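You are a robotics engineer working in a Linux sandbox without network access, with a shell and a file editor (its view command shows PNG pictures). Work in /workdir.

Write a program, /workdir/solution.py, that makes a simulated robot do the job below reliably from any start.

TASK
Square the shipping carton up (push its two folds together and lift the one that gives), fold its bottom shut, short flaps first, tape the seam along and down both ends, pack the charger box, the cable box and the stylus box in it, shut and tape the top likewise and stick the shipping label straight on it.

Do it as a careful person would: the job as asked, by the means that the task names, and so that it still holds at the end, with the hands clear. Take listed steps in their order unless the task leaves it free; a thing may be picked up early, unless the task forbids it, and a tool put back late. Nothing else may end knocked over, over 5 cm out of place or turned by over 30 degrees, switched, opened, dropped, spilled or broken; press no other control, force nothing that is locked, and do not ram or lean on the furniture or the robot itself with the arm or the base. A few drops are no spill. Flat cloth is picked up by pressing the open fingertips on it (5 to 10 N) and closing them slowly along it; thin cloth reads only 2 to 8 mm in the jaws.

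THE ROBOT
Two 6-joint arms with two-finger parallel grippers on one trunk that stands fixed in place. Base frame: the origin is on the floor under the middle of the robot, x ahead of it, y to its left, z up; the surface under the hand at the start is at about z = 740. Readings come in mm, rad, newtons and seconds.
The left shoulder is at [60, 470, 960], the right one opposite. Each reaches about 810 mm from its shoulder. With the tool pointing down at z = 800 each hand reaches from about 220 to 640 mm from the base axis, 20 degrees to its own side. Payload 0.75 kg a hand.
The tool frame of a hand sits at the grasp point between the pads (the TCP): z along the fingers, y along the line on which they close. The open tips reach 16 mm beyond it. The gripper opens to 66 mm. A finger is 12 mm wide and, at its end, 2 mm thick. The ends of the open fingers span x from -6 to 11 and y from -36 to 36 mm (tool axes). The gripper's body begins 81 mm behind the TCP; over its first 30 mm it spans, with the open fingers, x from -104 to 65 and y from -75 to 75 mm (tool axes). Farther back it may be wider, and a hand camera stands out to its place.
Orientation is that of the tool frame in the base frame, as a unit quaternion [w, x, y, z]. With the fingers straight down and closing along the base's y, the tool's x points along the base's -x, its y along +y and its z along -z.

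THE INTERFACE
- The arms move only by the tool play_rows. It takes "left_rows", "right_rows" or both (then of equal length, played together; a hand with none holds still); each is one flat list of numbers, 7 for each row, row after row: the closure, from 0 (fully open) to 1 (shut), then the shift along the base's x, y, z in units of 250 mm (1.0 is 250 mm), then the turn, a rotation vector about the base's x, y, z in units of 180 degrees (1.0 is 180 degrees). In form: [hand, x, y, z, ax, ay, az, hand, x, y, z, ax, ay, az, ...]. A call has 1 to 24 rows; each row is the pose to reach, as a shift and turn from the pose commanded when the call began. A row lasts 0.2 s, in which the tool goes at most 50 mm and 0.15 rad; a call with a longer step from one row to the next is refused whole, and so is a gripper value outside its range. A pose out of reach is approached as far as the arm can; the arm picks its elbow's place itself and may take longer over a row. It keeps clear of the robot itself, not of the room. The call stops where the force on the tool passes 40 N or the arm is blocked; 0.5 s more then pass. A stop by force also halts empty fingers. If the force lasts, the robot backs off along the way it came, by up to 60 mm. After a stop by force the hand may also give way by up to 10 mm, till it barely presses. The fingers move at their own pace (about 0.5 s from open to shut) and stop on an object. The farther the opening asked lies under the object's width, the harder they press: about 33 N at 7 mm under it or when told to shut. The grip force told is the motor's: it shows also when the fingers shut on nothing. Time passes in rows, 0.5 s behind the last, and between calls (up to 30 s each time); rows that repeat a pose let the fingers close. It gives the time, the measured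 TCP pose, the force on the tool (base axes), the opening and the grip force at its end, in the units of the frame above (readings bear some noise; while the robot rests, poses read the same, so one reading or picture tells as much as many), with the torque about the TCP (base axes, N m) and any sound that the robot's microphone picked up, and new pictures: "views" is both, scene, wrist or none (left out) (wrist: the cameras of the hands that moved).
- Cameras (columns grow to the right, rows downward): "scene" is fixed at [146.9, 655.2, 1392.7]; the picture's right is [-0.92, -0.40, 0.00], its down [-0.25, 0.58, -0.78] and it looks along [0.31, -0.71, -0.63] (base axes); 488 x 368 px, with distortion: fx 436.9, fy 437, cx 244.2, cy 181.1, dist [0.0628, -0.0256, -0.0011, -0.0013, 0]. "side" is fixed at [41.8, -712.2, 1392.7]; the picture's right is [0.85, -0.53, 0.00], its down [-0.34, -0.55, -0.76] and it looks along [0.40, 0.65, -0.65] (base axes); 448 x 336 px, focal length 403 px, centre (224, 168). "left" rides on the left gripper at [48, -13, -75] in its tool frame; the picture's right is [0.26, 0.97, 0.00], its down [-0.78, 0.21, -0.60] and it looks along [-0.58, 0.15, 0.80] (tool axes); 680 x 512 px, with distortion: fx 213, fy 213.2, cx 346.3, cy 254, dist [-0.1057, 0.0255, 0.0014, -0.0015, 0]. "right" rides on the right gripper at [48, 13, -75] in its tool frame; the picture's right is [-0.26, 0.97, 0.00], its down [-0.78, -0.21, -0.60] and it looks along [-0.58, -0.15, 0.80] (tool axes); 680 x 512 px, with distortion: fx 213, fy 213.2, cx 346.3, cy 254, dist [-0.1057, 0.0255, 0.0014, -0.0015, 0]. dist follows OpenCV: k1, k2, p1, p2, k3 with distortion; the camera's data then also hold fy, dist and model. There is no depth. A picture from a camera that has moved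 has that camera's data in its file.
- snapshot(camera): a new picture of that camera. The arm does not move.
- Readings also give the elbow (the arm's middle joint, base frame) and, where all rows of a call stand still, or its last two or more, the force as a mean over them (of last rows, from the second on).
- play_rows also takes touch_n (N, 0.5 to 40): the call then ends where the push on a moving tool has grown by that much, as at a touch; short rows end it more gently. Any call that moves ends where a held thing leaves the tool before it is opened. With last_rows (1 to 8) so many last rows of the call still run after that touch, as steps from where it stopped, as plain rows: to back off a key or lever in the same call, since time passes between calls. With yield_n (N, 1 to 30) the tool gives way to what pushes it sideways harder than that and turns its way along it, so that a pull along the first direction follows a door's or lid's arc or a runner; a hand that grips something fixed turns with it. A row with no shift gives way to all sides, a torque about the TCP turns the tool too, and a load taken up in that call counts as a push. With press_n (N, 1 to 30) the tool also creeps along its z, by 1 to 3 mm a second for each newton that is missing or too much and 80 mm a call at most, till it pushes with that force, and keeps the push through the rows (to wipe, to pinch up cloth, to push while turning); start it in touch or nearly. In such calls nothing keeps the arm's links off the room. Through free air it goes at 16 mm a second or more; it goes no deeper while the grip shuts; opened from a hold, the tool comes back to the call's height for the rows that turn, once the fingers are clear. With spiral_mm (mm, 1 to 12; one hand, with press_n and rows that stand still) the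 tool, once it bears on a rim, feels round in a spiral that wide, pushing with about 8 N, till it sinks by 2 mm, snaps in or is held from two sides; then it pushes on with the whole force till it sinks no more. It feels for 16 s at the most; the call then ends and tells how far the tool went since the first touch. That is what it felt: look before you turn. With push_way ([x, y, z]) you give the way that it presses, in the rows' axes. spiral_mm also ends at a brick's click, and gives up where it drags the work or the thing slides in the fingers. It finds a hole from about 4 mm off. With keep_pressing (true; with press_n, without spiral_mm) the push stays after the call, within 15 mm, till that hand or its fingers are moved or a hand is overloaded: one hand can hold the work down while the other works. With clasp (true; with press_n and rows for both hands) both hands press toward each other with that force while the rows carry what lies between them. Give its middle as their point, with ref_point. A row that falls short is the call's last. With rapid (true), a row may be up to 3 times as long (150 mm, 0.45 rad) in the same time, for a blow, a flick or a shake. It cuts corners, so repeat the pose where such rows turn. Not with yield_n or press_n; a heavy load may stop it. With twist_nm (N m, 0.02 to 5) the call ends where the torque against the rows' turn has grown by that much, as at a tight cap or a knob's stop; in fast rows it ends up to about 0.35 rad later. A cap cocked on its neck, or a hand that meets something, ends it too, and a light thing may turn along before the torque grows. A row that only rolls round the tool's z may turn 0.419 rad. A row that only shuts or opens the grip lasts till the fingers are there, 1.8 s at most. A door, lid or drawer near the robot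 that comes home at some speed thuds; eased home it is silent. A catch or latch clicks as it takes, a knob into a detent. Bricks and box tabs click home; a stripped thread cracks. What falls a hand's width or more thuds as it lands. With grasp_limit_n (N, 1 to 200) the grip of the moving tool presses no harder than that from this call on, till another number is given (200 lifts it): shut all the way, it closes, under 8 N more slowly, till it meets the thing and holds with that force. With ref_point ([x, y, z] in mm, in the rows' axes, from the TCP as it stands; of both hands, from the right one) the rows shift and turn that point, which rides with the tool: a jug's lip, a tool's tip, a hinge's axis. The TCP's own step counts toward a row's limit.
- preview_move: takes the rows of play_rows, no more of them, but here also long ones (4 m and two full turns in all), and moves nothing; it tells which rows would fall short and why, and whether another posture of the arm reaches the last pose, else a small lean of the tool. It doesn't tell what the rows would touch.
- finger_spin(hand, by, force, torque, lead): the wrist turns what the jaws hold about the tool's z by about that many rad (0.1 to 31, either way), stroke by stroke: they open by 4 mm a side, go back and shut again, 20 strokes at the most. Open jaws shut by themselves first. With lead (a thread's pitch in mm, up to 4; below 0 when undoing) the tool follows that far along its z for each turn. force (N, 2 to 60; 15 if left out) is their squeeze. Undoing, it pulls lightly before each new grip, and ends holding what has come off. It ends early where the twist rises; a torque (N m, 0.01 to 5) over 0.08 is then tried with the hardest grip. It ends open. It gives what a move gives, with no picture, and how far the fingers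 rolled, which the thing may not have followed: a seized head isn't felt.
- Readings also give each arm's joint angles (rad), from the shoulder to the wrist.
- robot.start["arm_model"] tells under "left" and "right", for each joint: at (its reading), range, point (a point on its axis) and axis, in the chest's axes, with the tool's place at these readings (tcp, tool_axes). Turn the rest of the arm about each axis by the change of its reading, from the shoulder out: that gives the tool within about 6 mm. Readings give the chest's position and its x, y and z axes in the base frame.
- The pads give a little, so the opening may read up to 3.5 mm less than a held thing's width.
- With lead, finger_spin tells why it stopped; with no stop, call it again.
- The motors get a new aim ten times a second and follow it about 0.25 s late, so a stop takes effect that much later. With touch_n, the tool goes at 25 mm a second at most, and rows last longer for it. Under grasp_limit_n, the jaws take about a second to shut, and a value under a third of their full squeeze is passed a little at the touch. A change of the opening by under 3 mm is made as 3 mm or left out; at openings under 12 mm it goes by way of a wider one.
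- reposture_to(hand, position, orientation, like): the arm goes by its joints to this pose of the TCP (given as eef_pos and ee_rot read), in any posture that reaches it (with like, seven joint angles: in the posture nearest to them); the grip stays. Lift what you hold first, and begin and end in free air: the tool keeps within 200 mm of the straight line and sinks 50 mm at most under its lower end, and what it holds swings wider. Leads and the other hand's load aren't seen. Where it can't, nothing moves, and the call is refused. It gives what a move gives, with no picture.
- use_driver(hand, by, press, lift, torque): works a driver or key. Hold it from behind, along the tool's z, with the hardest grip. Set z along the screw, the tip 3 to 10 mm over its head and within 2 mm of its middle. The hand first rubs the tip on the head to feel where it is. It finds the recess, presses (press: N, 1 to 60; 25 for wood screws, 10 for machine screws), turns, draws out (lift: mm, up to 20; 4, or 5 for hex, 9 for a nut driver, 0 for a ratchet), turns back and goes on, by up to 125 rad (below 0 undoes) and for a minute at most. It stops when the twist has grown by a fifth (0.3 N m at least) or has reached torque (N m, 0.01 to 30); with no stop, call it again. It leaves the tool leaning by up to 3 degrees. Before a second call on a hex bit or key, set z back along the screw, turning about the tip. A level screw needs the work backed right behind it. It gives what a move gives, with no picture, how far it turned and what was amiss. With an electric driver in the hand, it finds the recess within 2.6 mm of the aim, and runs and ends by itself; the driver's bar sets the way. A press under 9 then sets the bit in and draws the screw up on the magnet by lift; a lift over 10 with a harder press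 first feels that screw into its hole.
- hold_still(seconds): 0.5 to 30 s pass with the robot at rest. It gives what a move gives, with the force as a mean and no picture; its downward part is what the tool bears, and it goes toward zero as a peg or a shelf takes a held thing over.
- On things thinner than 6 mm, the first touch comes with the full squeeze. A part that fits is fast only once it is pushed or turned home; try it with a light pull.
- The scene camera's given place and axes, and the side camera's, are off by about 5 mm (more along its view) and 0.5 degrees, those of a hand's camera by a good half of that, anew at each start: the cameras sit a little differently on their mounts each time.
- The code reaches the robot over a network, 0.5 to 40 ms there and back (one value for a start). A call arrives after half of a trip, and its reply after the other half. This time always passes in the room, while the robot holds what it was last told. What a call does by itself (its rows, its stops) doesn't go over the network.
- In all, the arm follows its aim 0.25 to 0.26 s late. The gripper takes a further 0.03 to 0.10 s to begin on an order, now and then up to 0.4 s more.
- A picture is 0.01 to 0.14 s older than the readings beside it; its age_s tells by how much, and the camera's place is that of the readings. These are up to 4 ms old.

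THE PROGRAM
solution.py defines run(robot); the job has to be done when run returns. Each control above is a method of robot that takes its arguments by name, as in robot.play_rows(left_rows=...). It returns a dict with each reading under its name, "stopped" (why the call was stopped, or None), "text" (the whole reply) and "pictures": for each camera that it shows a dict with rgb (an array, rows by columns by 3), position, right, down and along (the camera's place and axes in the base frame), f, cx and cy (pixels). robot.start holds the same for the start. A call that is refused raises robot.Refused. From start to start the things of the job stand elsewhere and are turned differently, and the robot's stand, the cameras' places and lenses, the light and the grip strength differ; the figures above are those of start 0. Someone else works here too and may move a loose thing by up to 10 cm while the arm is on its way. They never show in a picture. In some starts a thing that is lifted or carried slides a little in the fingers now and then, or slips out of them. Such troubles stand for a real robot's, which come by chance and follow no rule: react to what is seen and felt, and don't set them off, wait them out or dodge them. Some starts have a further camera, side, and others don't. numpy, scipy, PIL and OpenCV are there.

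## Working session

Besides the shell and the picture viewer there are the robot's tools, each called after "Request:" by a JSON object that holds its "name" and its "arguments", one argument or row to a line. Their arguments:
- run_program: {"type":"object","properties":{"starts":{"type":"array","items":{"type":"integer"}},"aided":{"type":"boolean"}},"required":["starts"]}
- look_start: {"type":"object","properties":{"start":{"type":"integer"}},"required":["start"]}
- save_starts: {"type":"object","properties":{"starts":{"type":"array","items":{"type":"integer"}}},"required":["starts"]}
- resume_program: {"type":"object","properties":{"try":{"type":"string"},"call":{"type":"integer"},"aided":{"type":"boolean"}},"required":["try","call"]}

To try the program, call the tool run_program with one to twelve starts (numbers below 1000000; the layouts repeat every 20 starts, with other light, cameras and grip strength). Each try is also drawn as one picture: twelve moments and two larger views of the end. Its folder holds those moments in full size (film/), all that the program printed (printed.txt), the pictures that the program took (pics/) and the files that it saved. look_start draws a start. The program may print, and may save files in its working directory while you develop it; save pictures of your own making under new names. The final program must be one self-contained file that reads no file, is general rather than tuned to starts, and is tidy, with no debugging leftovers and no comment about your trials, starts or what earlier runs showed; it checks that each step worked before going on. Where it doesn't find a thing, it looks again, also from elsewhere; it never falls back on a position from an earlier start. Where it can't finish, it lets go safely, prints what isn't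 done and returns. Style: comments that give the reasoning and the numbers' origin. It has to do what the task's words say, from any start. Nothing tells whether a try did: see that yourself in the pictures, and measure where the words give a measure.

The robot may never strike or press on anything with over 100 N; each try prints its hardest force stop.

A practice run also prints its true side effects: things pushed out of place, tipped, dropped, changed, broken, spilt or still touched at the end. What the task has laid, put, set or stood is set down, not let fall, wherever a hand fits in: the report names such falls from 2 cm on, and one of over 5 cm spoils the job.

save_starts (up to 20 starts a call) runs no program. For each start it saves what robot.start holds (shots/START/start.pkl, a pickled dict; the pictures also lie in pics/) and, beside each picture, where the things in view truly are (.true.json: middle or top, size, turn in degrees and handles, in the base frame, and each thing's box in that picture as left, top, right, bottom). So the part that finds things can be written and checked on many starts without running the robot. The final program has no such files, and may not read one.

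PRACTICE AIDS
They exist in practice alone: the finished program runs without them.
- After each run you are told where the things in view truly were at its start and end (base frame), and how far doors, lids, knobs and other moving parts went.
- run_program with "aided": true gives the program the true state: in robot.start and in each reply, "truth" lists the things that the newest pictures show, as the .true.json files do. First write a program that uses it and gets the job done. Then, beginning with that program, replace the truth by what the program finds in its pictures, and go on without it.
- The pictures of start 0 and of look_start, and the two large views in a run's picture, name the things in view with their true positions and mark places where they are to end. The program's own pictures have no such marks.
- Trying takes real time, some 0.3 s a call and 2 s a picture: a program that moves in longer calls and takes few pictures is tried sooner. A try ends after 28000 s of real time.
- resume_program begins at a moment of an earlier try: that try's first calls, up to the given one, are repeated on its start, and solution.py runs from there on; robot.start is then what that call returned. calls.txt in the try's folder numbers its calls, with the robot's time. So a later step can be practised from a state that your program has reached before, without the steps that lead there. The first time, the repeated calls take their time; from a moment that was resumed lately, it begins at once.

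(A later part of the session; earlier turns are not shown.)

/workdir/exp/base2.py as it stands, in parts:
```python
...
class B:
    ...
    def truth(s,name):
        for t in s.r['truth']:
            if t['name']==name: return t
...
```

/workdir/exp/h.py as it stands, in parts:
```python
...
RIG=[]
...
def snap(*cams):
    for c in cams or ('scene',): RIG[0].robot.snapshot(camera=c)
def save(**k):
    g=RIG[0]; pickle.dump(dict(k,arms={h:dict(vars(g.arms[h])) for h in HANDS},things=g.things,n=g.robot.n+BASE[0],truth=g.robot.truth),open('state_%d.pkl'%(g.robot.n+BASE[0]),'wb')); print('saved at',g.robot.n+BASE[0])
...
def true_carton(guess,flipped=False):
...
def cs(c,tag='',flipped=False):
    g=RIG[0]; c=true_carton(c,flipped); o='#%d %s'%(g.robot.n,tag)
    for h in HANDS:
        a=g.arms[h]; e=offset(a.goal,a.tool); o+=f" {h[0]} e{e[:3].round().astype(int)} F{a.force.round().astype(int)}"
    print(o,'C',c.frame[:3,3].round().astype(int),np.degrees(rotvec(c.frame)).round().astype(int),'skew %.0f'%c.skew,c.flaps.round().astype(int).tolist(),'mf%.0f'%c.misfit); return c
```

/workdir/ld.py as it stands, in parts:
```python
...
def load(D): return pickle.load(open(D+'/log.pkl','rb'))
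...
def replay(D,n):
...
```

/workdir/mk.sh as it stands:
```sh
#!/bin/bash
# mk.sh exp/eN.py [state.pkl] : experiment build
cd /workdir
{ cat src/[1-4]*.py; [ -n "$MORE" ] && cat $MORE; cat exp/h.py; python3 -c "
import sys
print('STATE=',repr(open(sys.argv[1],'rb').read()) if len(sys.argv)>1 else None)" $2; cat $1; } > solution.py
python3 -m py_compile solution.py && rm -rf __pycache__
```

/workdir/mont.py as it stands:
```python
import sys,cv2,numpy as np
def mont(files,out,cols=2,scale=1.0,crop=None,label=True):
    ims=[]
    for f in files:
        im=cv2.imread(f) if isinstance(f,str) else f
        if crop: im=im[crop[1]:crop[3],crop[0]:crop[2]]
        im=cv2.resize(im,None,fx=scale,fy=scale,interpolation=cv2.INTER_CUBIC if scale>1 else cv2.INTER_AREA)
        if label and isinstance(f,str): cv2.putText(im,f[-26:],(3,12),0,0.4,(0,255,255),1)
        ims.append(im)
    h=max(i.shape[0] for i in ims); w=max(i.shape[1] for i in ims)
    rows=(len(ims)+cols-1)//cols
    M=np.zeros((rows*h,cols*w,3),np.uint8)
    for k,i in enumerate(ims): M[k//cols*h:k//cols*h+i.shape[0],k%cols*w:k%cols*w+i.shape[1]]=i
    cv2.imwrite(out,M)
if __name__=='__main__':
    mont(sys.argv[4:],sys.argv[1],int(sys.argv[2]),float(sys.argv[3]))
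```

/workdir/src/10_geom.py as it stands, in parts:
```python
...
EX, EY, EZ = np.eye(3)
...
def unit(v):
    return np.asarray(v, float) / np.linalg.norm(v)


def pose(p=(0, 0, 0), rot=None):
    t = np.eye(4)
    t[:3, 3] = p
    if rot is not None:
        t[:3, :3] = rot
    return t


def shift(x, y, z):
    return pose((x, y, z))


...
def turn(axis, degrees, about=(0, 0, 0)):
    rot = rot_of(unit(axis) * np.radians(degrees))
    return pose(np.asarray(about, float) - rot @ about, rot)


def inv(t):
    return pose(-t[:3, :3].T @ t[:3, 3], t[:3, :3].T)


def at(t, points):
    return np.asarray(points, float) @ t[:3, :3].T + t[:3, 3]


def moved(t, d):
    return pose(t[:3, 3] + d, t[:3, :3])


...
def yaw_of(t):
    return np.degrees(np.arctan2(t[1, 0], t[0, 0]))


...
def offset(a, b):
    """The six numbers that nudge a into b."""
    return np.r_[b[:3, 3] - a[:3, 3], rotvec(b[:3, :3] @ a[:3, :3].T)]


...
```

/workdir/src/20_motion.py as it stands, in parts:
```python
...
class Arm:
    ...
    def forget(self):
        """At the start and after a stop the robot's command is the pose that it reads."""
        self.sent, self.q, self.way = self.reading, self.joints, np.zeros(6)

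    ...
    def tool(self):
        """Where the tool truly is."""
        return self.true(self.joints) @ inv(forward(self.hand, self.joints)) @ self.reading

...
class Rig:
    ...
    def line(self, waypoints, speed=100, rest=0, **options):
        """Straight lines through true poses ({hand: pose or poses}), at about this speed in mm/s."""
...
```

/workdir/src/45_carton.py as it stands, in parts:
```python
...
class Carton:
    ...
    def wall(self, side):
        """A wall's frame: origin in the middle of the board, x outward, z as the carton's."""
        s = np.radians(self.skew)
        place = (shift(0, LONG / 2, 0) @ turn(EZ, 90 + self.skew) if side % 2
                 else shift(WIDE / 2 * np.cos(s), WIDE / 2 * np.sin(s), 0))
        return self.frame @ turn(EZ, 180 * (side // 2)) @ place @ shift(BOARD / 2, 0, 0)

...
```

```bash
cd /workdir && ./o; ./pv 5 3 0.7
```

```text
runs/036_start14
#2 press l e[ 3 -3 22] F[ 0 -2 13] r e[-3 -6  7] F[7 7 7] C [ 378 -143  866] [ 0  0 -9] skew -2 [[90, 103, 91, 95], [0, 0, 2, 0]] mf1
      roller [  1.4 -41.9  13.5] None
#3 edge l e[ 3 -3 22] F[ 1  0 14] r e[-5  1  3] F[7 2 3] C [ 378 -143  866] [ 0  0 -9] skew -2 [[90, 103, 91, 95], [0, 0, 2, 0]] mf1
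      roller [  -4.9 -102.4   12.4] None
#4 round l e[ 2 -3 22] F[ 1 -1 12] r e[-6  7  5] F[1 3 2] C [ 379 -143  866] [ 0  0 -9] skew -2 [[90, 103, 91, 95], [0, 0, 2, 0]] mf1
      roller [  -6.2 -111.    10.5] None
#5 down l e[ 2 -3 22] F[ 0  0 13] r e[ 0  1 18] F[ -4 -14  14] C [ 381 -132  866] [ 0  0 -9] skew -3 [[90, 103, 91, 95], [0, 0, 1, 0]] mf1
      roller [  11.4 -109.9  -19. ] None
      gun tilt 97 foot 911.0 handle in tool [-10.  -5.  -4.] centre [56. 27. 59.] alpha -46 
saved at 214
#7 50 l e[ 2 -3 22] F[ 0  0 13] r e[-2 -3 15] F[  0 -15   4] C [ 379 -120  866] [  0   0 -10] skew -3 [[90, 103, 91, 95], [0, 0, 2, 0]] mf1
      roller [  10.5 -110.6  -25.5] None
#8 40 l e[ 2 -3 22] F[ 0  0 13] r e[-2 -6 17] F[ -6 -10   4] C [ 378 -111  866] [  0   0 -11] skew -3 [[90, 104, 91, 95], [-2, 0, 3, 0]] mf1
      roller [  13.3 -111.3  -26.5] None
#9 30 l e[ 2 -3 22] F[ 0  0 14] r e[-5 -5  1] F[ -6  -5 -11] C [ 380 -111  866] [  0   0 -11] skew -3 [[90, 104, 91, 95], [0, 0, 2, 0]] mf1
      roller [  -3.7 -124.8  -53.7] None
#10 20 l e[ 2 -3 22] F[ 0  0 13] r e[-4 -6  2] F[ -6  -8 -11] C [ 380 -111  866] [  0   0 -11] skew -3 [[90, 104, 91, 95], [0, 0, 2, 0]] mf1
      roller [  -3.3 -123.9  -52.1] None
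#11 away l e[ 2 -3 22] F[ 0  1 13] r e[-4 -3  2] F[9 8 1] C [ 380 -111  866] [  0   0 -11] skew -3 [[90, 104, 91, 95], [0, 0, 2, 0]] mf1
      roller [  -3.2 -169.9  -51.8] None
#13 up l e[ 2 -3 22] F[ 0  2 12] r e[-4 -2  2] F[ -8  -1 -14] C [ 380 -111  866] [  0   0 -11] skew -3 [[90, 104, 91, 95], [0, 0, 2, 0]] mf1
      roller [  -4.1 -199.6   42.7] None
#17 free l e[ 0  1 -3] F[-1  1 -6] r e[-4 -2  3] F[ -6   1 -13] C [ 380 -111  866] [  0   0 -11] skew -3 [[53, 103, 54, 95], [0, 0, 2, 0]] mf1
```

```bash
cd /workdir && cat >> exp/h.py <<'EOF'
def true_gun():
    t=RIG[0].robot.truth['red tape gun']; c=np.array(t['centre'],float); h=np.array(t['handles'][0],float); d=unit(c-h)
    z=unit(np.cross(d,RIG[0].arms['right'].tool[:3,1])); x=turn(z,-10.6)[:3,:3]@d; R=np.column_stack([x,np.cross(z,x),z])
    return pose((c+h-R@(-93.5,-17.5,0))/2,R)
def ts(c,tag='',flipped=False):
    g=RIG[0]; heard=g.reply.get('heard'); c=true_carton(c,flipped); G=inv(c.frame)@true_gun(); a=g.arms['right']; e=offset(a.goal,a.tool)
    print('#%d'%g.robot.n,tag,'roller',(at(G,(143,-47,0))-(0,0,52.25)).round(),'phi %.0f lean %.0f'%(np.degrees(np.arctan2(G[1,0],-G[2,0])),np.degrees(np.arcsin(G[0,0]))),'e',e[:3].round(),'F',a.force.round(),'C',c.frame[:3,3].round(),'%.0f'%yaw_of(c.frame),c.flaps[0].round(),heard or '')
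    return c
EOF
cat > exp/e25.py <<'EOF'
def main(g,S):
    a=g.arms['right']; c=Carton(None); vars(c).update(S['c']); GT=S['GT']; snap('scene')
    def U(y,z,phi): return c.frame@shift(0,y,52.25+z)@turn(EX,phi)@pose(rot=np.column_stack([-EZ,EY,EX]))@shift(-143,47,0)@inv(GT)
    def go(y,z,phi,speed=40): g.line({'right':U(y,z,phi)},speed=speed); ts(c,(y,z,phi))
    for z in(20,10,7,4,1,-2,-5): go(-40,z,30)
    for y in(-50,-60,-70,-80,-90): go(y,0,30)
    snap('left','scene')
    go(-110,3,45); go(-130,5,55); go(-140,5,60); go(-140,-20,60); go(-130,-20,60); go(-122,-20,60); go(-122,-55,60); snap('right','scene'); save(c=vars(c),GT=GT,F=S['F'])
    for phi in(50,40,30,20): go(-122,-55,phi,60)
    go(-170,-55,20); go(-200,40,20); snap('left')
    g.line({'left':moved(g.arms['left'].goal,(0,0,70))}); snap('left','scene'); cs(c,'free')
EOF
./mk.sh exp/e25.py runs/035_start14/state_208.pkl
```

```text
(no output)
```

Request:
{"name": "resume_program", "arguments": {
  "try": "035_start14",
  "call": 208,
  "aided": true
}}

```text
start 14: the program ran to its end; ended at 425 s after 34 calls; force stops 0; side effects: ship gun is still touched; picture: runs/037_start14/film.png
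truly, at the start (base frame, mm): shipping carton middle [424.0, -91.0, 742.0], turned -92.0 degrees; charger box middle [356.0, 84.0, 758.0], turned 37.0 degrees; shipping carton inside top [380.0, -89.0, 818.0], turned -92.0 degrees; cable box middle [357.0, 255.0, 752.0], turned 98.0 degrees; stylus box middle [258.0, 123.0, 751.0], turned -97.0 degrees; shipping label middle [526.0, 179.0, 815.0], turned -107.0 degrees; shipping carton left bottom flap middle [341.0, -53.0, 748.0], turned to 0.0 degrees (shut 90.0, open 0.0); shipping carton front bottom flap middle [335.0, -88.0, 742.0], turned to 0.0 degrees (shut 90.0, open 0.0); shipping carton left wall middle [426.0, -56.0, 748.0], turned to 2.0 degrees (shut 90.0, open 0.0); label feeder middle [551.0, 172.0, 777.0], turned -107.0 degrees; shipping carton back bottom flap middle [330.0, -238.0, 751.0], turned to 0.0 degrees (shut 90.0, open 0.0); shipping carton back wall middle [419.0, -241.0, 751.0], turned to 178.0 degrees (shut 90.0, open 0.0); shipping carton left top flap middle [510.0, -59.0, 748.0], turned to 0.0 degrees (shut 90.0, open 0.0); shipping carton front top flap middle [513.0, -94.0, 742.0], turned to 0.0 degrees (shut 90.0, open 0.0); shipping carton back top flap middle [508.0, -244.0, 751.0], turned to 0.0 degrees (shut 90.0, open 0.0); leaflet middle [704.0, -155.0, 873.0], turned -108.0 degrees
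truly, at the end (base frame, mm): shipping carton middle [304.0, -128.0, 866.0], turned -99.0 degrees; charger box middle [253.0, 292.0, 758.0], turned -1.0 degrees; shipping carton inside top [379.0, -140.0, 911.0], turned -99.0 degrees; cable box middle [357.0, 255.0, 752.0], turned 98.0 degrees; stylus box middle [258.0, 123.0, 751.0], turned -97.0 degrees; shipping label middle [526.0, 179.0, 815.0], turned -107.0 degrees; shipping carton front bottom flap middle [334.0, -132.0, 940.0], turned to 53.5 degrees (shut 90.0, open 0.0); shipping carton back bottom flap middle [424.0, -153.0, 940.0], turned to 53.3 degrees (shut 90.0, open 0.0); shipping carton left bottom flap middle [390.0, -69.0, 905.0], turned to 102.9 degrees (shut 90.0, open 0.0); red tape gun middle [342.0, -350.0, 1102.0], turned 82.0 degrees; shipping carton right bottom flap middle [369.0, -216.0, 910.0], turned to 94.7 degrees (shut 90.0, open 0.0); shipping carton left wall middle [397.0, -32.0, 866.0], turned to 87.7 degrees (shut 90.0, open 0.0); shipping carton back wall middle [454.0, -158.0, 866.0], turned to 92.3 degrees (shut 90.0, open 0.0); shipping carton right wall middle [361.0, -253.0, 866.0], turned to 87.7 degrees (shut 90.0, open 0.0); shipping carton left top flap middle [397.0, -32.0, 782.0], turned to -0.0 degrees (shut 90.0, open 0.0); shipping carton front top flap middle [304.0, -128.0, 778.0], turned to 0.7 degrees (shut 90.0, open 0.0)
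truly, parts that move: shipping carton left bottom flap turns from 90 (shut) to 0 (open) degrees: 0 at the start, 0 to 102.9 on the way, 102.9 at the end; shipping carton front bottom flap turns from 90 (shut) to 0 (open) degrees: 0 at the start, 0 to 90.7 on the way, 53.5 at the end; shipping carton left wall turns from 90 (shut) to 0 (open) degrees: 2 at the start, 2 to 87.7 on the way, 87.7 at the end; shipping carton back bottom flap turns from 90 (shut) to 0 (open) degrees: 0 at the start, 0 to 90.5 on the way, 53.3 at the end; shipping carton back wall turns from 90 (shut) to 0 (open) degrees: 178 at the start, 92.3 to 178 on the way, 92.3 at the end; shipping carton left top flap turns from 90 (shut) to 0 (open) degrees: 0 at the start, 0 to 0 on the way, -0 at the end; shipping carton front top flap turns from 90 (shut) to 0 (open) degrees: 0 at the start, 0 to 0.7 on the way, 0.7 at the end; shipping carton back top flap turns from 90 (shut) to 0 (open) degrees: 0 at the start, -0.1 to 0.6 on the way, 0.6 at the end
```

```bash
cd /workdir && ./o; ./pv 7 3 0.7
```

```text
runs/037_start14
#2 (-40, 20, 30) roller [-18. -46.  20.] phi 30 lean -4 e [-2. -5.  1.] F [ 7. 10.  4.] C [ 378. -143.  866.] -9 [ 90. 103.  91.  95.] 
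#3 (-40, 10, 30) roller [-18. -44.  13.] phi 31 lean -4 e [-2. -6.  2.] F [8. 8. 5.] C [ 378. -143.  866.] -9 [ 90. 103.  91.  95.] 
#4 (-40, 7, 30) roller [-16. -41.  13.] phi 31 lean -4 e [-2. -6.  5.] F [8. 8. 5.] C [ 378. -143.  866.] -9 [ 90. 103.  91.  95.] 
#5 (-40, 4, 30) roller [-17. -41.  12.] phi 31 lean -4 e [-2. -6.  7.] F [7. 6. 6.] C [ 379. -143.  866.] -9 [ 90. 103.  91.  95.] 
#6 (-40, 1, 30) roller [-18. -38.  13.] phi 32 lean -4 e [-3. -6.  9.] F [6. 6. 8.] C [ 379. -143.  866.] -9 [ 90. 103.  91.  95.] 
#7 (-40, -2, 30) roller [-16. -37.  13.] phi 33 lean -3 e [-3. -6. 11.] F [ 4.  6. 10.] C [ 379. -143.  866.] -9 [ 90. 103.  91.  95.] 
#8 (-40, -5, 30) roller [-17. -35.  12.] phi 33 lean -3 e [-4. -7. 13.] F [ 5.  6. 10.] C [ 379. -143.  866.] -9 [ 90. 103.  91.  95.] 
#9 (-50, 0, 30) roller [-19. -42.  13.] phi 33 lean -4 e [-5. -5.  7.] F [4. 6. 0.] C [ 379. -143.  866.] -9 [ 90. 103.  91.  95.] 
#10 (-60, 0, 30) roller [-19. -51.  13.] phi 33 lean -3 e [-4. -3.  8.] F [6. 9. 7.] C [ 379. -143.  866.] -9 [ 90. 103.  91.  95.] 
#11 (-70, 0, 30) roller [-19. -60.  13.] phi 34 lean -4 e [-5. -4.  8.] F [7. 7. 6.] C [ 379. -143.  866.] -9 [ 90. 103.  91.  95.] 
#12 (-80, 0, 30) roller [-18. -71.  13.] phi 33 lean -3 e [-4. -4.  7.] F [6. 7. 6.] C [ 379. -143.  866.] -9 [ 90. 103.  91.  95.] 
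#13 (-90, 0, 30) roller [-18. -77.  13.] phi 34 lean -4 e [-4. -2.  7.] F [7. 8. 7.] C [ 379. -143.  866.] -9 [ 90. 103.  91.  95.] 
#16 (-110, 3, 45) roller [ -17. -100.   14.] phi 48 lean -3 e [-4.  1.  3.] F [10.  4.  4.] C [ 379. -143.  866.] -9 [ 90. 103.  91.  95.] 
#17 (-130, 5, 55) roller [ -25. -128.    8.] phi 56 lean -4 e [-7.  3.  2.] F [0. 4. 2.] C [ 379. -143.  866.] -9 [ 90. 103.  91.  95.] 
#18 (-140, 5, 60) roller [ -26. -135.   10.] phi 61 lean -5 e [-6.  6.  3.] F [1. 3. 1.] C [ 379. -143.  866.] -9 [ 90. 103.  91.  95.] 
#19 (-140, -20, 60) roller [ -24. -134.  -14.] phi 61 lean -4 e [-6.  6.  4.] F [-2. -1.  3.] C [ 379. -143.  866.] -9 [ 90. 103.  91.  95.] 
#20 (-130, -20, 60) roller [ -23. -124.  -16.] phi 61 lean -4 e [-5.  6.  2.] F [  8. -10.  -3.] C [ 379. -143.  866.] -9 [ 90. 103.  91.  95.] 
#21 (-122, -20, 60) roller [ -24. -122.  -23.] phi 59 lean -4 e [-6.  5.  2.] F [  8. -11.  -2.] C [ 379. -143.  866.] -9 [ 90. 103.  91.  95.] 
#22 (-122, -55, 60) roller [ -23. -124.  -63.] phi 57 lean -3 e [-8.  7.  3.] F [-3. -3.  4.] C [ 379. -143.  866.] -9 [ 90. 103.  91.  95.] 
saved at 232
#25 (-122, -55, 50) roller [ -18. -128.  -61.] phi 48 lean -3 e [-5.  1. -1.] F [  4.  -2. -12.] C [ 379. -143.  866.] -9 [ 90. 103.  91.  95.] 
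#26 (-122, -55, 40) roller [  -9. -128.  -67.] phi 38 lean -1 e [-5. -2. -3.] F [ -4.  -2. -10.] C [ 379. -143.  866.] -9 [ 90. 103.  91.  95.] 
#27 (-122, -55, 30) roller [  -4. -139.  -63.] phi 26 lean -0 e [-4. -6.  2.] F [-8. -9. -8.] C [ 379. -143.  866.] -9 [ 90. 103.  91.  95.] 
#28 (-122, -55, 20) roller [  -1. -150.  -57.] phi 15 lean 0 e [ -3. -12.   7.] F [ -6. -12.  -5.] C [ 379. -143.  866.] -9 [ 90. 103.  91.  95.] 
#29 (-170, -55, 20) roller [  -5. -187.  -63.] phi 16 lean -0 e [-3. -2.  1.] F [8. 6. 3.] C [ 379. -143.  866.] -9 [ 90. 103.  91.  95.] 
#30 (-200, 40, 20) roller [  -3. -215.   34.] phi 16 lean 0 e [-3. -1.  1.] F [ -7.   0. -14.] C [ 379. -143.  866.] -9 [ 90. 103.  91.  95.] 
#34 free l e[ 0  1 -3] F[-3  1 -7] r e[-3 -2  2] F[ -5   0 -14] C [ 379 -143  866] [ 0  0 -9] skew -2 [[53, 103, 54, 95], [0, 0, 1, 0]] mf1
```

```bash
cd /workdir && cat > /tmp/t.py <<'EOF'
from ld import *
S=pickle.load(open('runs/035_start14/state_208.pkl','rb')); c=Carton(None); vars(c).update(S['c'])
for D,ns in(('runs/035_start14',(10,11,12,13,14,17)),('runs/036_start14',(1,2,3,4))):
    for n in ns:
        g=replay(D,n); g.reply=load(D)[n-1]
        for a in g.arms.values(): a.forget()
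        ts(c,D[5:8]); print('      ',g.robot.truth['red tape gun'])
EOF
python3 /tmp/t.py 2>&1 || (cp /tmp/t.py t.py; python3 t.py); tail -8 runs/036_start14/calls.txt | cut -c1-200; sed -n 205,212p runs/035_start14/calls.txt | cut -c1-200
```

```text
#10 035 roller [  0. -40.  62.] phi 30 lean 0 e [-0. -0. -1.] F [7. 9. 4.] C [ 378. -143.  866.] -9 [ 90. 103.  91.  95.] 
       {'name': 'red tape gun', 'centre': [367.0, -213.0, 1128.0], 'size': [307.0, 125.0, 58.0], 'yaw': 81.0, 'tilt': 90, 'foot_top_z': [964.0, 1292.0], 'handles': [[357.0, -274.0, 1200.0]], 'n': 10}
#11 035 roller [ -0. -39.  63.] phi 30 lean -0 e [-0. -0. -1.] F [7. 9. 4.] C [ 378. -143.  866.] -9 [ 90. 103.  91.  95.] 
       {'name': 'red tape gun', 'centre': [367.0, -213.0, 1128.0], 'size': [307.0, 125.0, 58.0], 'yaw': 81.0, 'tilt': 90, 'foot_top_z': [964.0, 1292.0], 'handles': [[357.0, -275.0, 1200.0]], 'n': 11}
#12 035 roller [ -1. -39.  12.] phi 32 lean 1 e [-0. -0.  0.] F [7. 7. 7.] C [ 378. -143.  866.] -9 [ 90. 103.  91.  95.] rip
       {'name': 'red tape gun', 'centre': [364.0, -216.0, 1077.0], 'size': [307.0, 125.0, 58.0], 'yaw': 79.0, 'tilt': 89, 'foot_top_z': [913.0, 1241.0], 'handles': [[353.0, -279.0, 1147.0]], 'n': 12}
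#13 035 roller [  1. -54.  13.] phi 33 lean 1 e [-1. -0. -1.] F [6. 9. 6.] C [ 378. -143.  866.] -9 [ 90. 103.  91.  95.] 
       {'name': 'red tape gun', 'centre': [362.0, -233.0, 1077.0], 'size': [307.0, 125.0, 58.0], 'yaw': 79.0, 'tilt': 89, 'foot_top_z': [913.0, 1240.0], 'handles': [[350.0, -297.0, 1146.0]], 'n': 13}
#14 035 roller [  1. -96.  12.] phi 32 lean 1 e [-0. -0. -1.] F [7. 7. 5.] C [ 378. -143.  866.] -9 [ 90. 103.  91.  95.] rip
       {'name': 'red tape gun', 'centre': [356.0, -273.0, 1077.0], 'size': [307.0, 125.0, 58.0], 'yaw': 79.0, 'tilt': 89, 'foot_top_z': [913.0, 1240.0], 'handles': [[344.0, -336.0, 1147.0]], 'n': 14}
#17 035 roller [  -0. -130.   41.] phi 31 lean 0 e [ 0. -0. -0.] F [  3.   4. -11.] C [ 378. -143.  866.] -9 [ 90. 103.  91.  95.] rip
       {'name': 'red tape gun', 'centre': [352.0, -304.0, 1106.0], 'size': [307.0, 125.0, 58.0], 'yaw': 81.0, 'tilt': 90, 'foot_top_z': [943.0, 1270.0], 'handles': [[342.0, -366.0, 1177.0]], 'n': 17}
Traceback (most recent call last):
  File "/tmp/t.py", line 5, in <module>
    g=replay(D,n); g.reply=load(D)[n-1]
  File "/workdir/ld.py", line 38, in replay
    g=Rig(R); RIG[:]=[g]
  File "/workdir/src/20_motion.py", line 165, in __init__
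    self.take(robot.start)
              ^^^^^^^^^^^
AttributeError: '_R' object has no attribute 'start'
#10 035 roller [  0. -40.  62.] phi 30 lean 0 e [-0. -0. -1.] F [7. 9. 4.] C [ 378. -143.  866.] -9 [ 90. 103.  91.  95.] 
       {'name': 'red tape gun', 'centre': [367.0, -213.0, 1128.0], 'size': [307.0, 125.0, 58.0], 'yaw': 81.0, 'tilt': 90, 'foot_top_z': [964.0, 1292.0], 'handles': [[357.0, -274.0, 1200.0]], 'n': 10}
#11 035 roller [ -0. -39.  63.] phi 30 lean -0 e [-0. -0. -1.] F [7. 9. 4.] C [ 378. -143.  866.] -9 [ 90. 103.  91.  95.] 
       {'name': 'red tape gun', 'centre': [367.0, -213.0, 1128.0], 'size': [307.0, 125.0, 58.0], 'yaw': 81.0, 'tilt': 90, 'foot_top_z': [964.0, 1292.0], 'handles': [[357.0, -275.0, 1200.0]], 'n': 11}
#12 035 roller [ -1. -39.  12.] phi 32 lean 1 e [-0. -0.  0.] F [7. 7. 7.] C [ 378. -143.  866.] -9 [ 90. 103.  91.  95.] rip
       {'name': 'red tape gun', 'centre': [364.0, -216.0, 1077.0], 'size': [307.0, 125.0, 58.0], 'yaw': 79.0, 'tilt': 89, 'foot_top_z': [913.0, 1241.0], 'handles': [[353.0, -279.0, 1147.0]], 'n': 12}
#13 035 roller [  1. -54.  13.] phi 33 lean 1 e [-1. -0. -1.] F [6. 9. 6.] C [ 378. -143.  866.] -9 [ 90. 103.  91.  95.] 
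       {'name': 'red tape gun', 'centre': [362.0, -233.0, 1077.0], 'size': [307.0, 125.0, 58.0], 'yaw': 79.0, 'tilt': 89, 'foot_top_z': [913.0, 1240.0], 'handles': [[350.0, -297.0, 1146.0]], 'n': 13}
#14 035 roller [  1. -96.  12.] phi 32 lean 1 e [-0. -0. -1.] F [7. 7. 5.] C [ 378. -143.  866.] -9 [ 90. 103.  91.  95.] rip
       {'name': 'red tape gun', 'centre': [356.0, -273.0, 1077.0], 'size': [307.0, 125.0, 58.0], 'yaw': 79.0, 'tilt': 89, 'foot_top_z': [913.0, 1240.0], 'handles': [[344.0, -336.0, 1147.0]], 'n': 14}
#17 035 roller [  -0. -130.   41.] phi 31 lean 0 e [ 0. -0. -0.] F [  3.   4. -11.] C [ 378. -143.  866.] -9 [ 90. 103.  91.  95.] rip
       {'name': 'red tape gun', 'centre': [352.0, -304.0, 1106.0], 'size': [307.0, 125.0, 58.0], 'yaw': 81.0, 'tilt': 90, 'foot_top_z': [943.0, 1270.0], 'handles': [[342.0, -366.0, 1177.0]], 'n': 17}
218 409.8 s play_rows
219 411.4 s play_rows
220 411.4 s snapshot
221 413.8 s play_rows
222 413.9 s snapshot
223 415.4 s play_rows
224 415.4 s snapshot
225 415.5 s snapshot
205 389.3 s play_rows
206 390.0 s play_rows
207 390.8 s play_rows
208 390.8 s snapshot
209 393.6 s play_rows
210 394.7 s play_rows
211 396.3 s play_rows
212 396.3 s snapshotTraceback (most recent call last):
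  File "/workdir/t.py", line 5, in <module>
    g=replay(D,n); g.reply=load(D)[n-1]
  File "/workdir/ld.py", line 38, in replay
    g=Rig(R); RIG[:]=[g]
  File "/workdir/src/20_motion.py", line 165, in __init__
    self.take(robot.start)
              ^^^^^^^^^^^
AttributeError: '_R' object has no attribute 'start'
```

View /workdir/v/a.png

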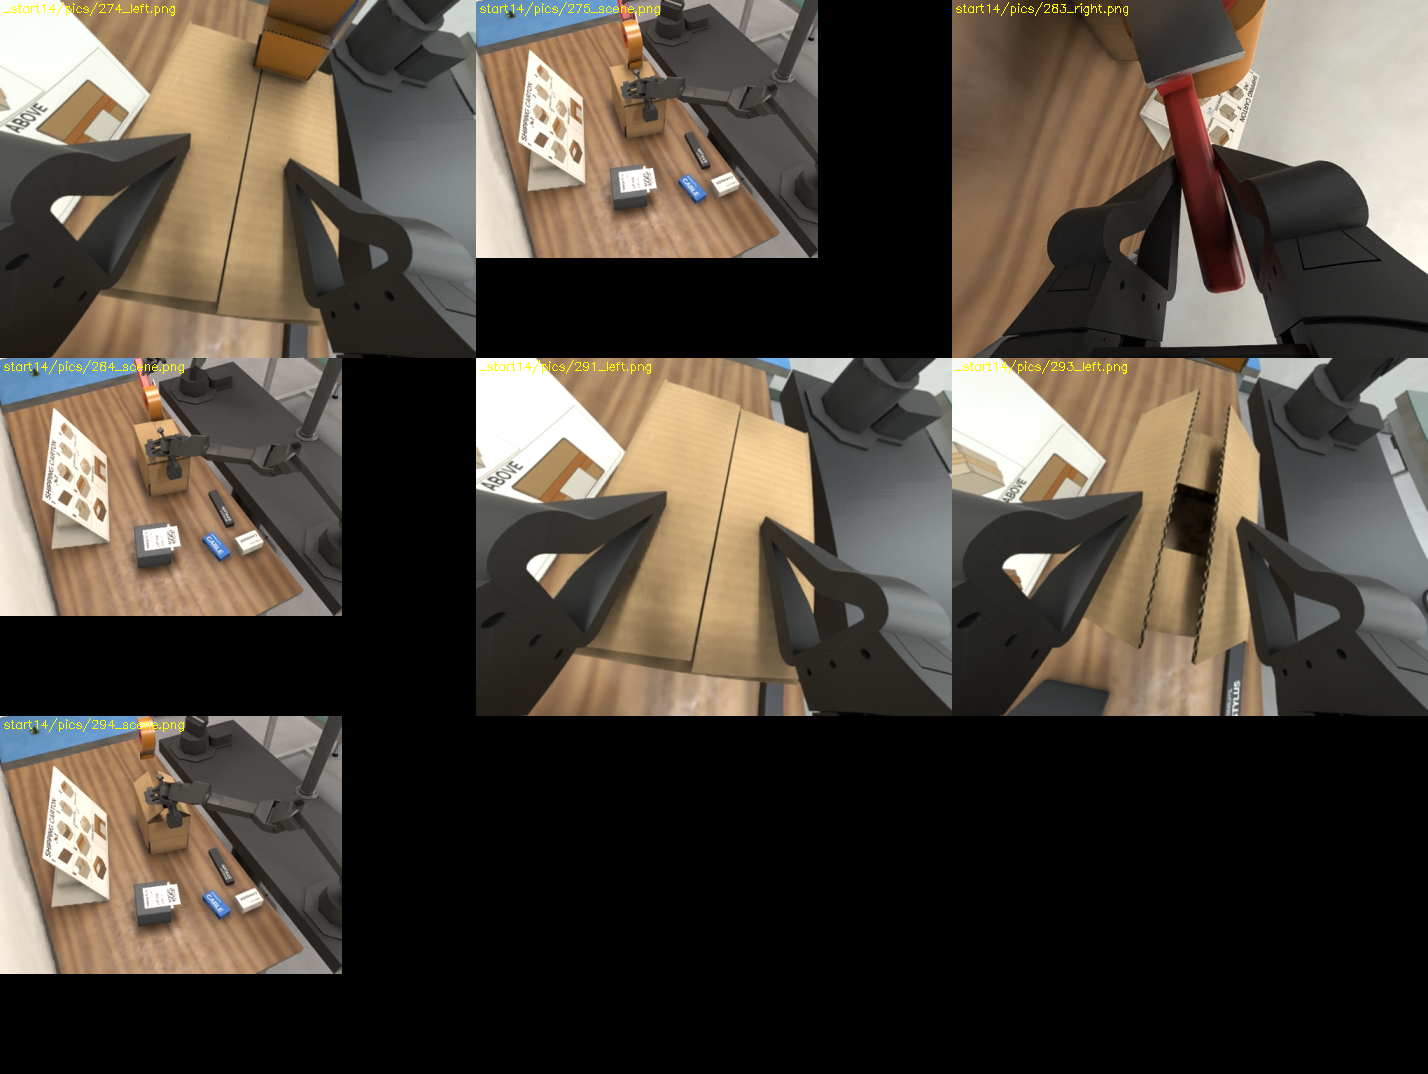

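```bash
cd /workdir && rm -f t.py
cat > exp/e25.py <<'EOF'
def main(g,S):
    a=g.arms['right']; c=Carton(None); vars(c).update(S['c']); snap('scene'); GT=inv(a.tool)@true_gun()
    def U(y,z,phi): return c.frame@shift(0,y,52.25+z)@turn(EX,phi)@pose(rot=np.column_stack([-EZ,EY,EX]))@shift(-143,47,0)@inv(GT)
    def go(y,z,phi,speed=40): g.line({'right':U(y,z,phi)},speed=speed); ts(c,(y,z,phi))
    for z in(25,18,15,12,9,6,3): go(-40,z,30)
    for y in(-60,-80,-90): go(y,5,30)
    go(-110,5,45); go(-125,5,55); go(-135,0,60); go(-135,-15,60); go(-122,-15,60); go(-122,-50,60); snap('left','scene'); save(c=vars(c),GT=GT,F=S['F'])
    for phi in(50,40,30): go(-122,-50,phi,60)
    go(-170,-50,30); go(-200,40,30); snap('left')
    g.line({'left':moved(g.arms['left'].goal,(0,0,70))}); snap('left','scene'); cs(c,'free')
EOF
./mk.sh exp/e25.py runs/035_start14/state_208.pkl
```

```text
(no output)
```

Request:
{"name": "resume_program", "arguments": {
  "try": "035_start14",
  "call": 208,
  "aided": true
}}

```text
start 14: the program ran to its end; ended at 421 s after 28 calls; force stops 0; side effects: ship gun is still touched; picture: runs/038_start14/film.png
truly, at the start (base frame, mm): shipping carton middle [424.0, -91.0, 742.0], turned -92.0 degrees; charger box middle [356.0, 84.0, 758.0], turned 37.0 degrees; shipping carton inside top [380.0, -89.0, 818.0], turned -92.0 degrees; cable box middle [357.0, 255.0, 752.0], turned 98.0 degrees; stylus box middle [258.0, 123.0, 751.0], turned -97.0 degrees; shipping label middle [526.0, 179.0, 815.0], turned -107.0 degrees; shipping carton left bottom flap middle [341.0, -53.0, 748.0], turned to 0.0 degrees (shut 90.0, open 0.0); shipping carton front bottom flap middle [335.0, -88.0, 742.0], turned to 0.0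 degrees (shut 90.0, open 0.0); shipping carton left wall middle [426.0, -56.0, 748.0], turned to 2.0 degrees (shut 90.0, open 0.0); label feeder middle [551.0, 172.0, 777.0], turned -107.0 degrees; shipping carton back bottom flap middle [330.0, -238.0, 751.0], turned to 0.0 degrees (shut 90.0, open 0.0); shipping carton back wall middle [419.0, -241.0, 751.0], turned to 178.0 degrees (shut 90.0, open 0.0); shipping carton left top flap middle [510.0, -59.0, 748.0], turned to 0.0 degrees (shut 90.0, open 0.0); shipping carton front top flap middle [513.0, -94.0, 742.0], turned to 0.0 degrees (shut 90.0, open 0.0); shipping carton back top flap middle [508.0, -244.0, 751.0], turned to 0.0 degrees (shut 90.0, open 0.0); leaflet middle [704.0, -155.0, 873.0], turned -108.0 degrees
truly, at the end (base frame, mm): shipping carton middle [303.0, -127.0, 866.0], turned -99.0 degrees; charger box middle [253.0, 292.0, 758.0], turned -1.0 degrees; shipping carton inside top [379.0, -140.0, 911.0], turned -99.0 degrees; cable box middle [357.0, 255.0, 752.0], turned 98.0 degrees; stylus box middle [258.0, 123.0, 751.0], turned -97.0 degrees; shipping label middle [526.0, 179.0, 815.0], turned -107.0 degrees; shipping carton front bottom flap middle [333.0, -132.0, 940.0], turned to 53.5 degrees (shut 90.0, open 0.0); shipping carton back bottom flap middle [423.0, -153.0, 940.0], turned to 53.3 degrees (shut 90.0, open 0.0); shipping carton left bottom flap middle [389.0, -69.0, 905.0], turned to 102.9 degrees (shut 90.0, open 0.0); red tape gun middle [341.0, -374.0, 1104.0], turned 78.0 degrees; shipping carton right bottom flap middle [368.0, -216.0, 910.0], turned to 94.7 degrees (shut 90.0, open 0.0); shipping carton left wall middle [396.0, -32.0, 866.0], turned to 87.6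 degrees (shut 90.0, open 0.0); shipping carton back wall middle [453.0, -158.0, 866.0], turned to 92.4 degrees (shut 90.0, open 0.0); shipping carton right wall middle [360.0, -253.0, 866.0], turned to 87.6 degrees (shut 90.0, open 0.0); shipping carton left top flap middle [396.0, -32.0, 782.0], turned to -0.0 degrees (shut 90.0, open 0.0); shipping carton front top flap middle [304.0, -128.0, 778.0], turned to 1.4 degrees (shut 90.0, open 0.0)
truly, parts that move: shipping carton left bottom flap turns from 90 (shut) to 0 (open) degrees: 0 at the start, 0 to 102.9 on the way, 102.9 at the end; shipping carton front bottom flap turns from 90 (shut) to 0 (open) degrees: 0 at the start, 0 to 90.6 on the way, 53.5 at the end; shipping carton left wall turns from 90 (shut) to 0 (open) degrees: 2 at the start, 2 to 87.6 on the way, 87.6 at the end; shipping carton back bottom flap turns from 90 (shut) to 0 (open) degrees: 0 at the start, 0 to 90.4 on the way, 53.3 at the end; shipping carton back wall turns from 90 (shut) to 0 (open) degrees: 178 at the start, 92.4 to 178 on the way, 92.4 at the end; shipping carton left top flap turns from 90 (shut) to 0 (open) degrees: 0 at the start, 0 to 0 on the way, -0 at the end; shipping carton front top flap turns from 90 (shut) to 0 (open) degrees: 0 at the start, 0 to 1.4 on the way, 1.4 at the end; shipping carton back top flap turns from 90 (shut) to 0 (open) degrees: 0 at the start, -0.1 to 0 on the way, -0.1 at the end
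```

```bash
cd /workdir && ./o | cut -c1-170; ./pv 5 3 0.7
```

```text
runs/038_start14
#2 (-40, 25, 30) roller [  1. -44.  26.] phi 30 lean 0 e [-1. -4.  1.] F [8. 8. 4.] C [ 378. -143.  866.] -9 [ 90. 103.  91.  95.] 
#3 (-40, 18, 30) roller [ -0. -43.  19.] phi 30 lean 0 e [-2. -5.  1.] F [8. 8. 3.] C [ 378. -143.  866.] -9 [ 90. 103.  91.  95.] 
#4 (-40, 15, 30) roller [ -0. -44.  15.] phi 30 lean 0 e [-2. -4.  0.] F [8. 8. 4.] C [ 378. -143.  866.] -9 [ 90. 103.  91.  95.] 
#5 (-40, 12, 30) roller [ -0. -44.  13.] phi 30 lean 0 e [-2. -5.  1.] F [9. 8. 4.] C [ 378. -143.  866.] -9 [ 90. 103.  91.  95.] 
#6 (-40, 9, 30) roller [  1. -42.  13.] phi 31 lean 1 e [-2. -5.  2.] F [7. 8. 4.] C [ 378. -143.  866.] -9 [ 90. 103.  91.  95.] 
#7 (-40, 6, 30) roller [  0. -42.  12.] phi 31 lean 1 e [-3. -6.  5.] F [7. 8. 6.] C [ 378. -143.  866.] -9 [ 90. 103.  91.  95.] 
  #8 heard: rip
#8 (-40, 3, 30) roller [  2. -40.  12.] phi 32 lean 1 e [-4. -6.  7.] F [8. 6. 7.] C [ 378. -143.  866.] -9 [ 90. 103.  91.  95.] rip
#9 (-60, 5, 30) roller [  0. -57.  12.] phi 32 lean 1 e [-3. -3.  5.] F [6. 9. 4.] C [ 378. -143.  866.] -9 [ 90. 103.  91.  95.] 
#10 (-80, 5, 30) roller [  2. -77.  12.] phi 32 lean 1 e [-3. -4.  4.] F [5. 9. 5.] C [ 378. -143.  866.] -9 [ 90. 103.  91.  95.] 
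#11 (-90, 5, 30) roller [  0. -87.  12.] phi 32 lean 1 e [-3. -3.  5.] F [8. 8. 3.] C [ 378. -143.  866.] -9 [ 90. 103.  91.  95.] 
#12 (-110, 5, 45) roller [   3. -107.   14.] phi 47 lean 1 e [-3. -1.  3.] F [10.  4.  3.] C [ 378. -143.  866.] -9 [ 90. 103.  91.  95.] 
#13 (-125, 5, 55) roller [  -1. -123.    8.] phi 56 lean 1 e [-5.  3.  1.] F [-0.  5.  2.] C [ 378. -143.  866.] -9 [ 90. 103.  91.  95.] 
#14 (-135, 0, 60) roller [  -5. -130.    2.] phi 60 lean 0 e [-5.  7.  2.] F [0. 3. 2.] C [ 378. -143.  866.] -9 [ 90. 103.  91.  95.] 
#15 (-135, -15, 60) roller [  -3. -130.  -11.] phi 61 lean 1 e [-5.  6.  2.] F [-3.  1.  3.] C [ 378. -143.  866.] -9 [ 90. 103.  91.  95.] 
#16 (-122, -15, 60) roller [  -5. -122.  -15.] phi 60 lean 0 e [-6.  4.  2.] F [  8. -11.  -2.] C [ 378. -143.  866.] -9 [ 90. 103.  91.  95.] 
  #17 heard: snap
#17 (-122, -50, 60) roller [  -2. -123.  -55.] phi 58 lean 2 e [-7.  7.  3.] F [-1. -3.  2.] C [ 378. -143.  866.] -9 [ 90. 103.  91.  95.] snap
saved at 227
#20 (-122, -50, 50) roller [   0. -128.  -55.] phi 48 lean 2 e [-6.  1. -1.] F [  3.  -3. -12.] C [ 378. -143.  866.] -9 [ 90. 103.  91.  95.] 
#21 (-122, -50, 40) roller [   1. -131.  -55.] phi 38 lean 2 e [-6. -2. -2.] F [-8. -3. -8.] C [ 378. -143.  866.] -9 [ 90. 103.  91.  95.] 
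#22 (-122, -50, 30) roller [   2. -134.  -55.] phi 28 lean 2 e [-5. -4. -2.] F [ -6.  -5. -11.] C [ 378. -143.  866.] -9 [ 90. 103.  91.  95.] 
#23 (-170, -50, 30) roller [   1. -178.  -52.] phi 28 lean 1 e [-4. -1.  0.] F [10.  5. -0.] C [ 378. -143.  866.] -9 [ 90. 103.  91.  95.] 
#24 (-200, 40, 30) roller [   4. -207.   37.] phi 28 lean 1 e [-3.  1. -1.] F [ -6.   3. -14.] C [ 378. -143.  866.] -9 [ 90. 103.  91.  95.] 
  #26 heard: rip
#28 free l e[ 0  2 -1] F[-1  2 -7] r e[-3  0  0] F[ -6   4 -12] C [ 378 -143  866] [ 0  0 -9] skew -2 [[53, 103, 54, 95], [0, 0, 1, 0]] mf1
```

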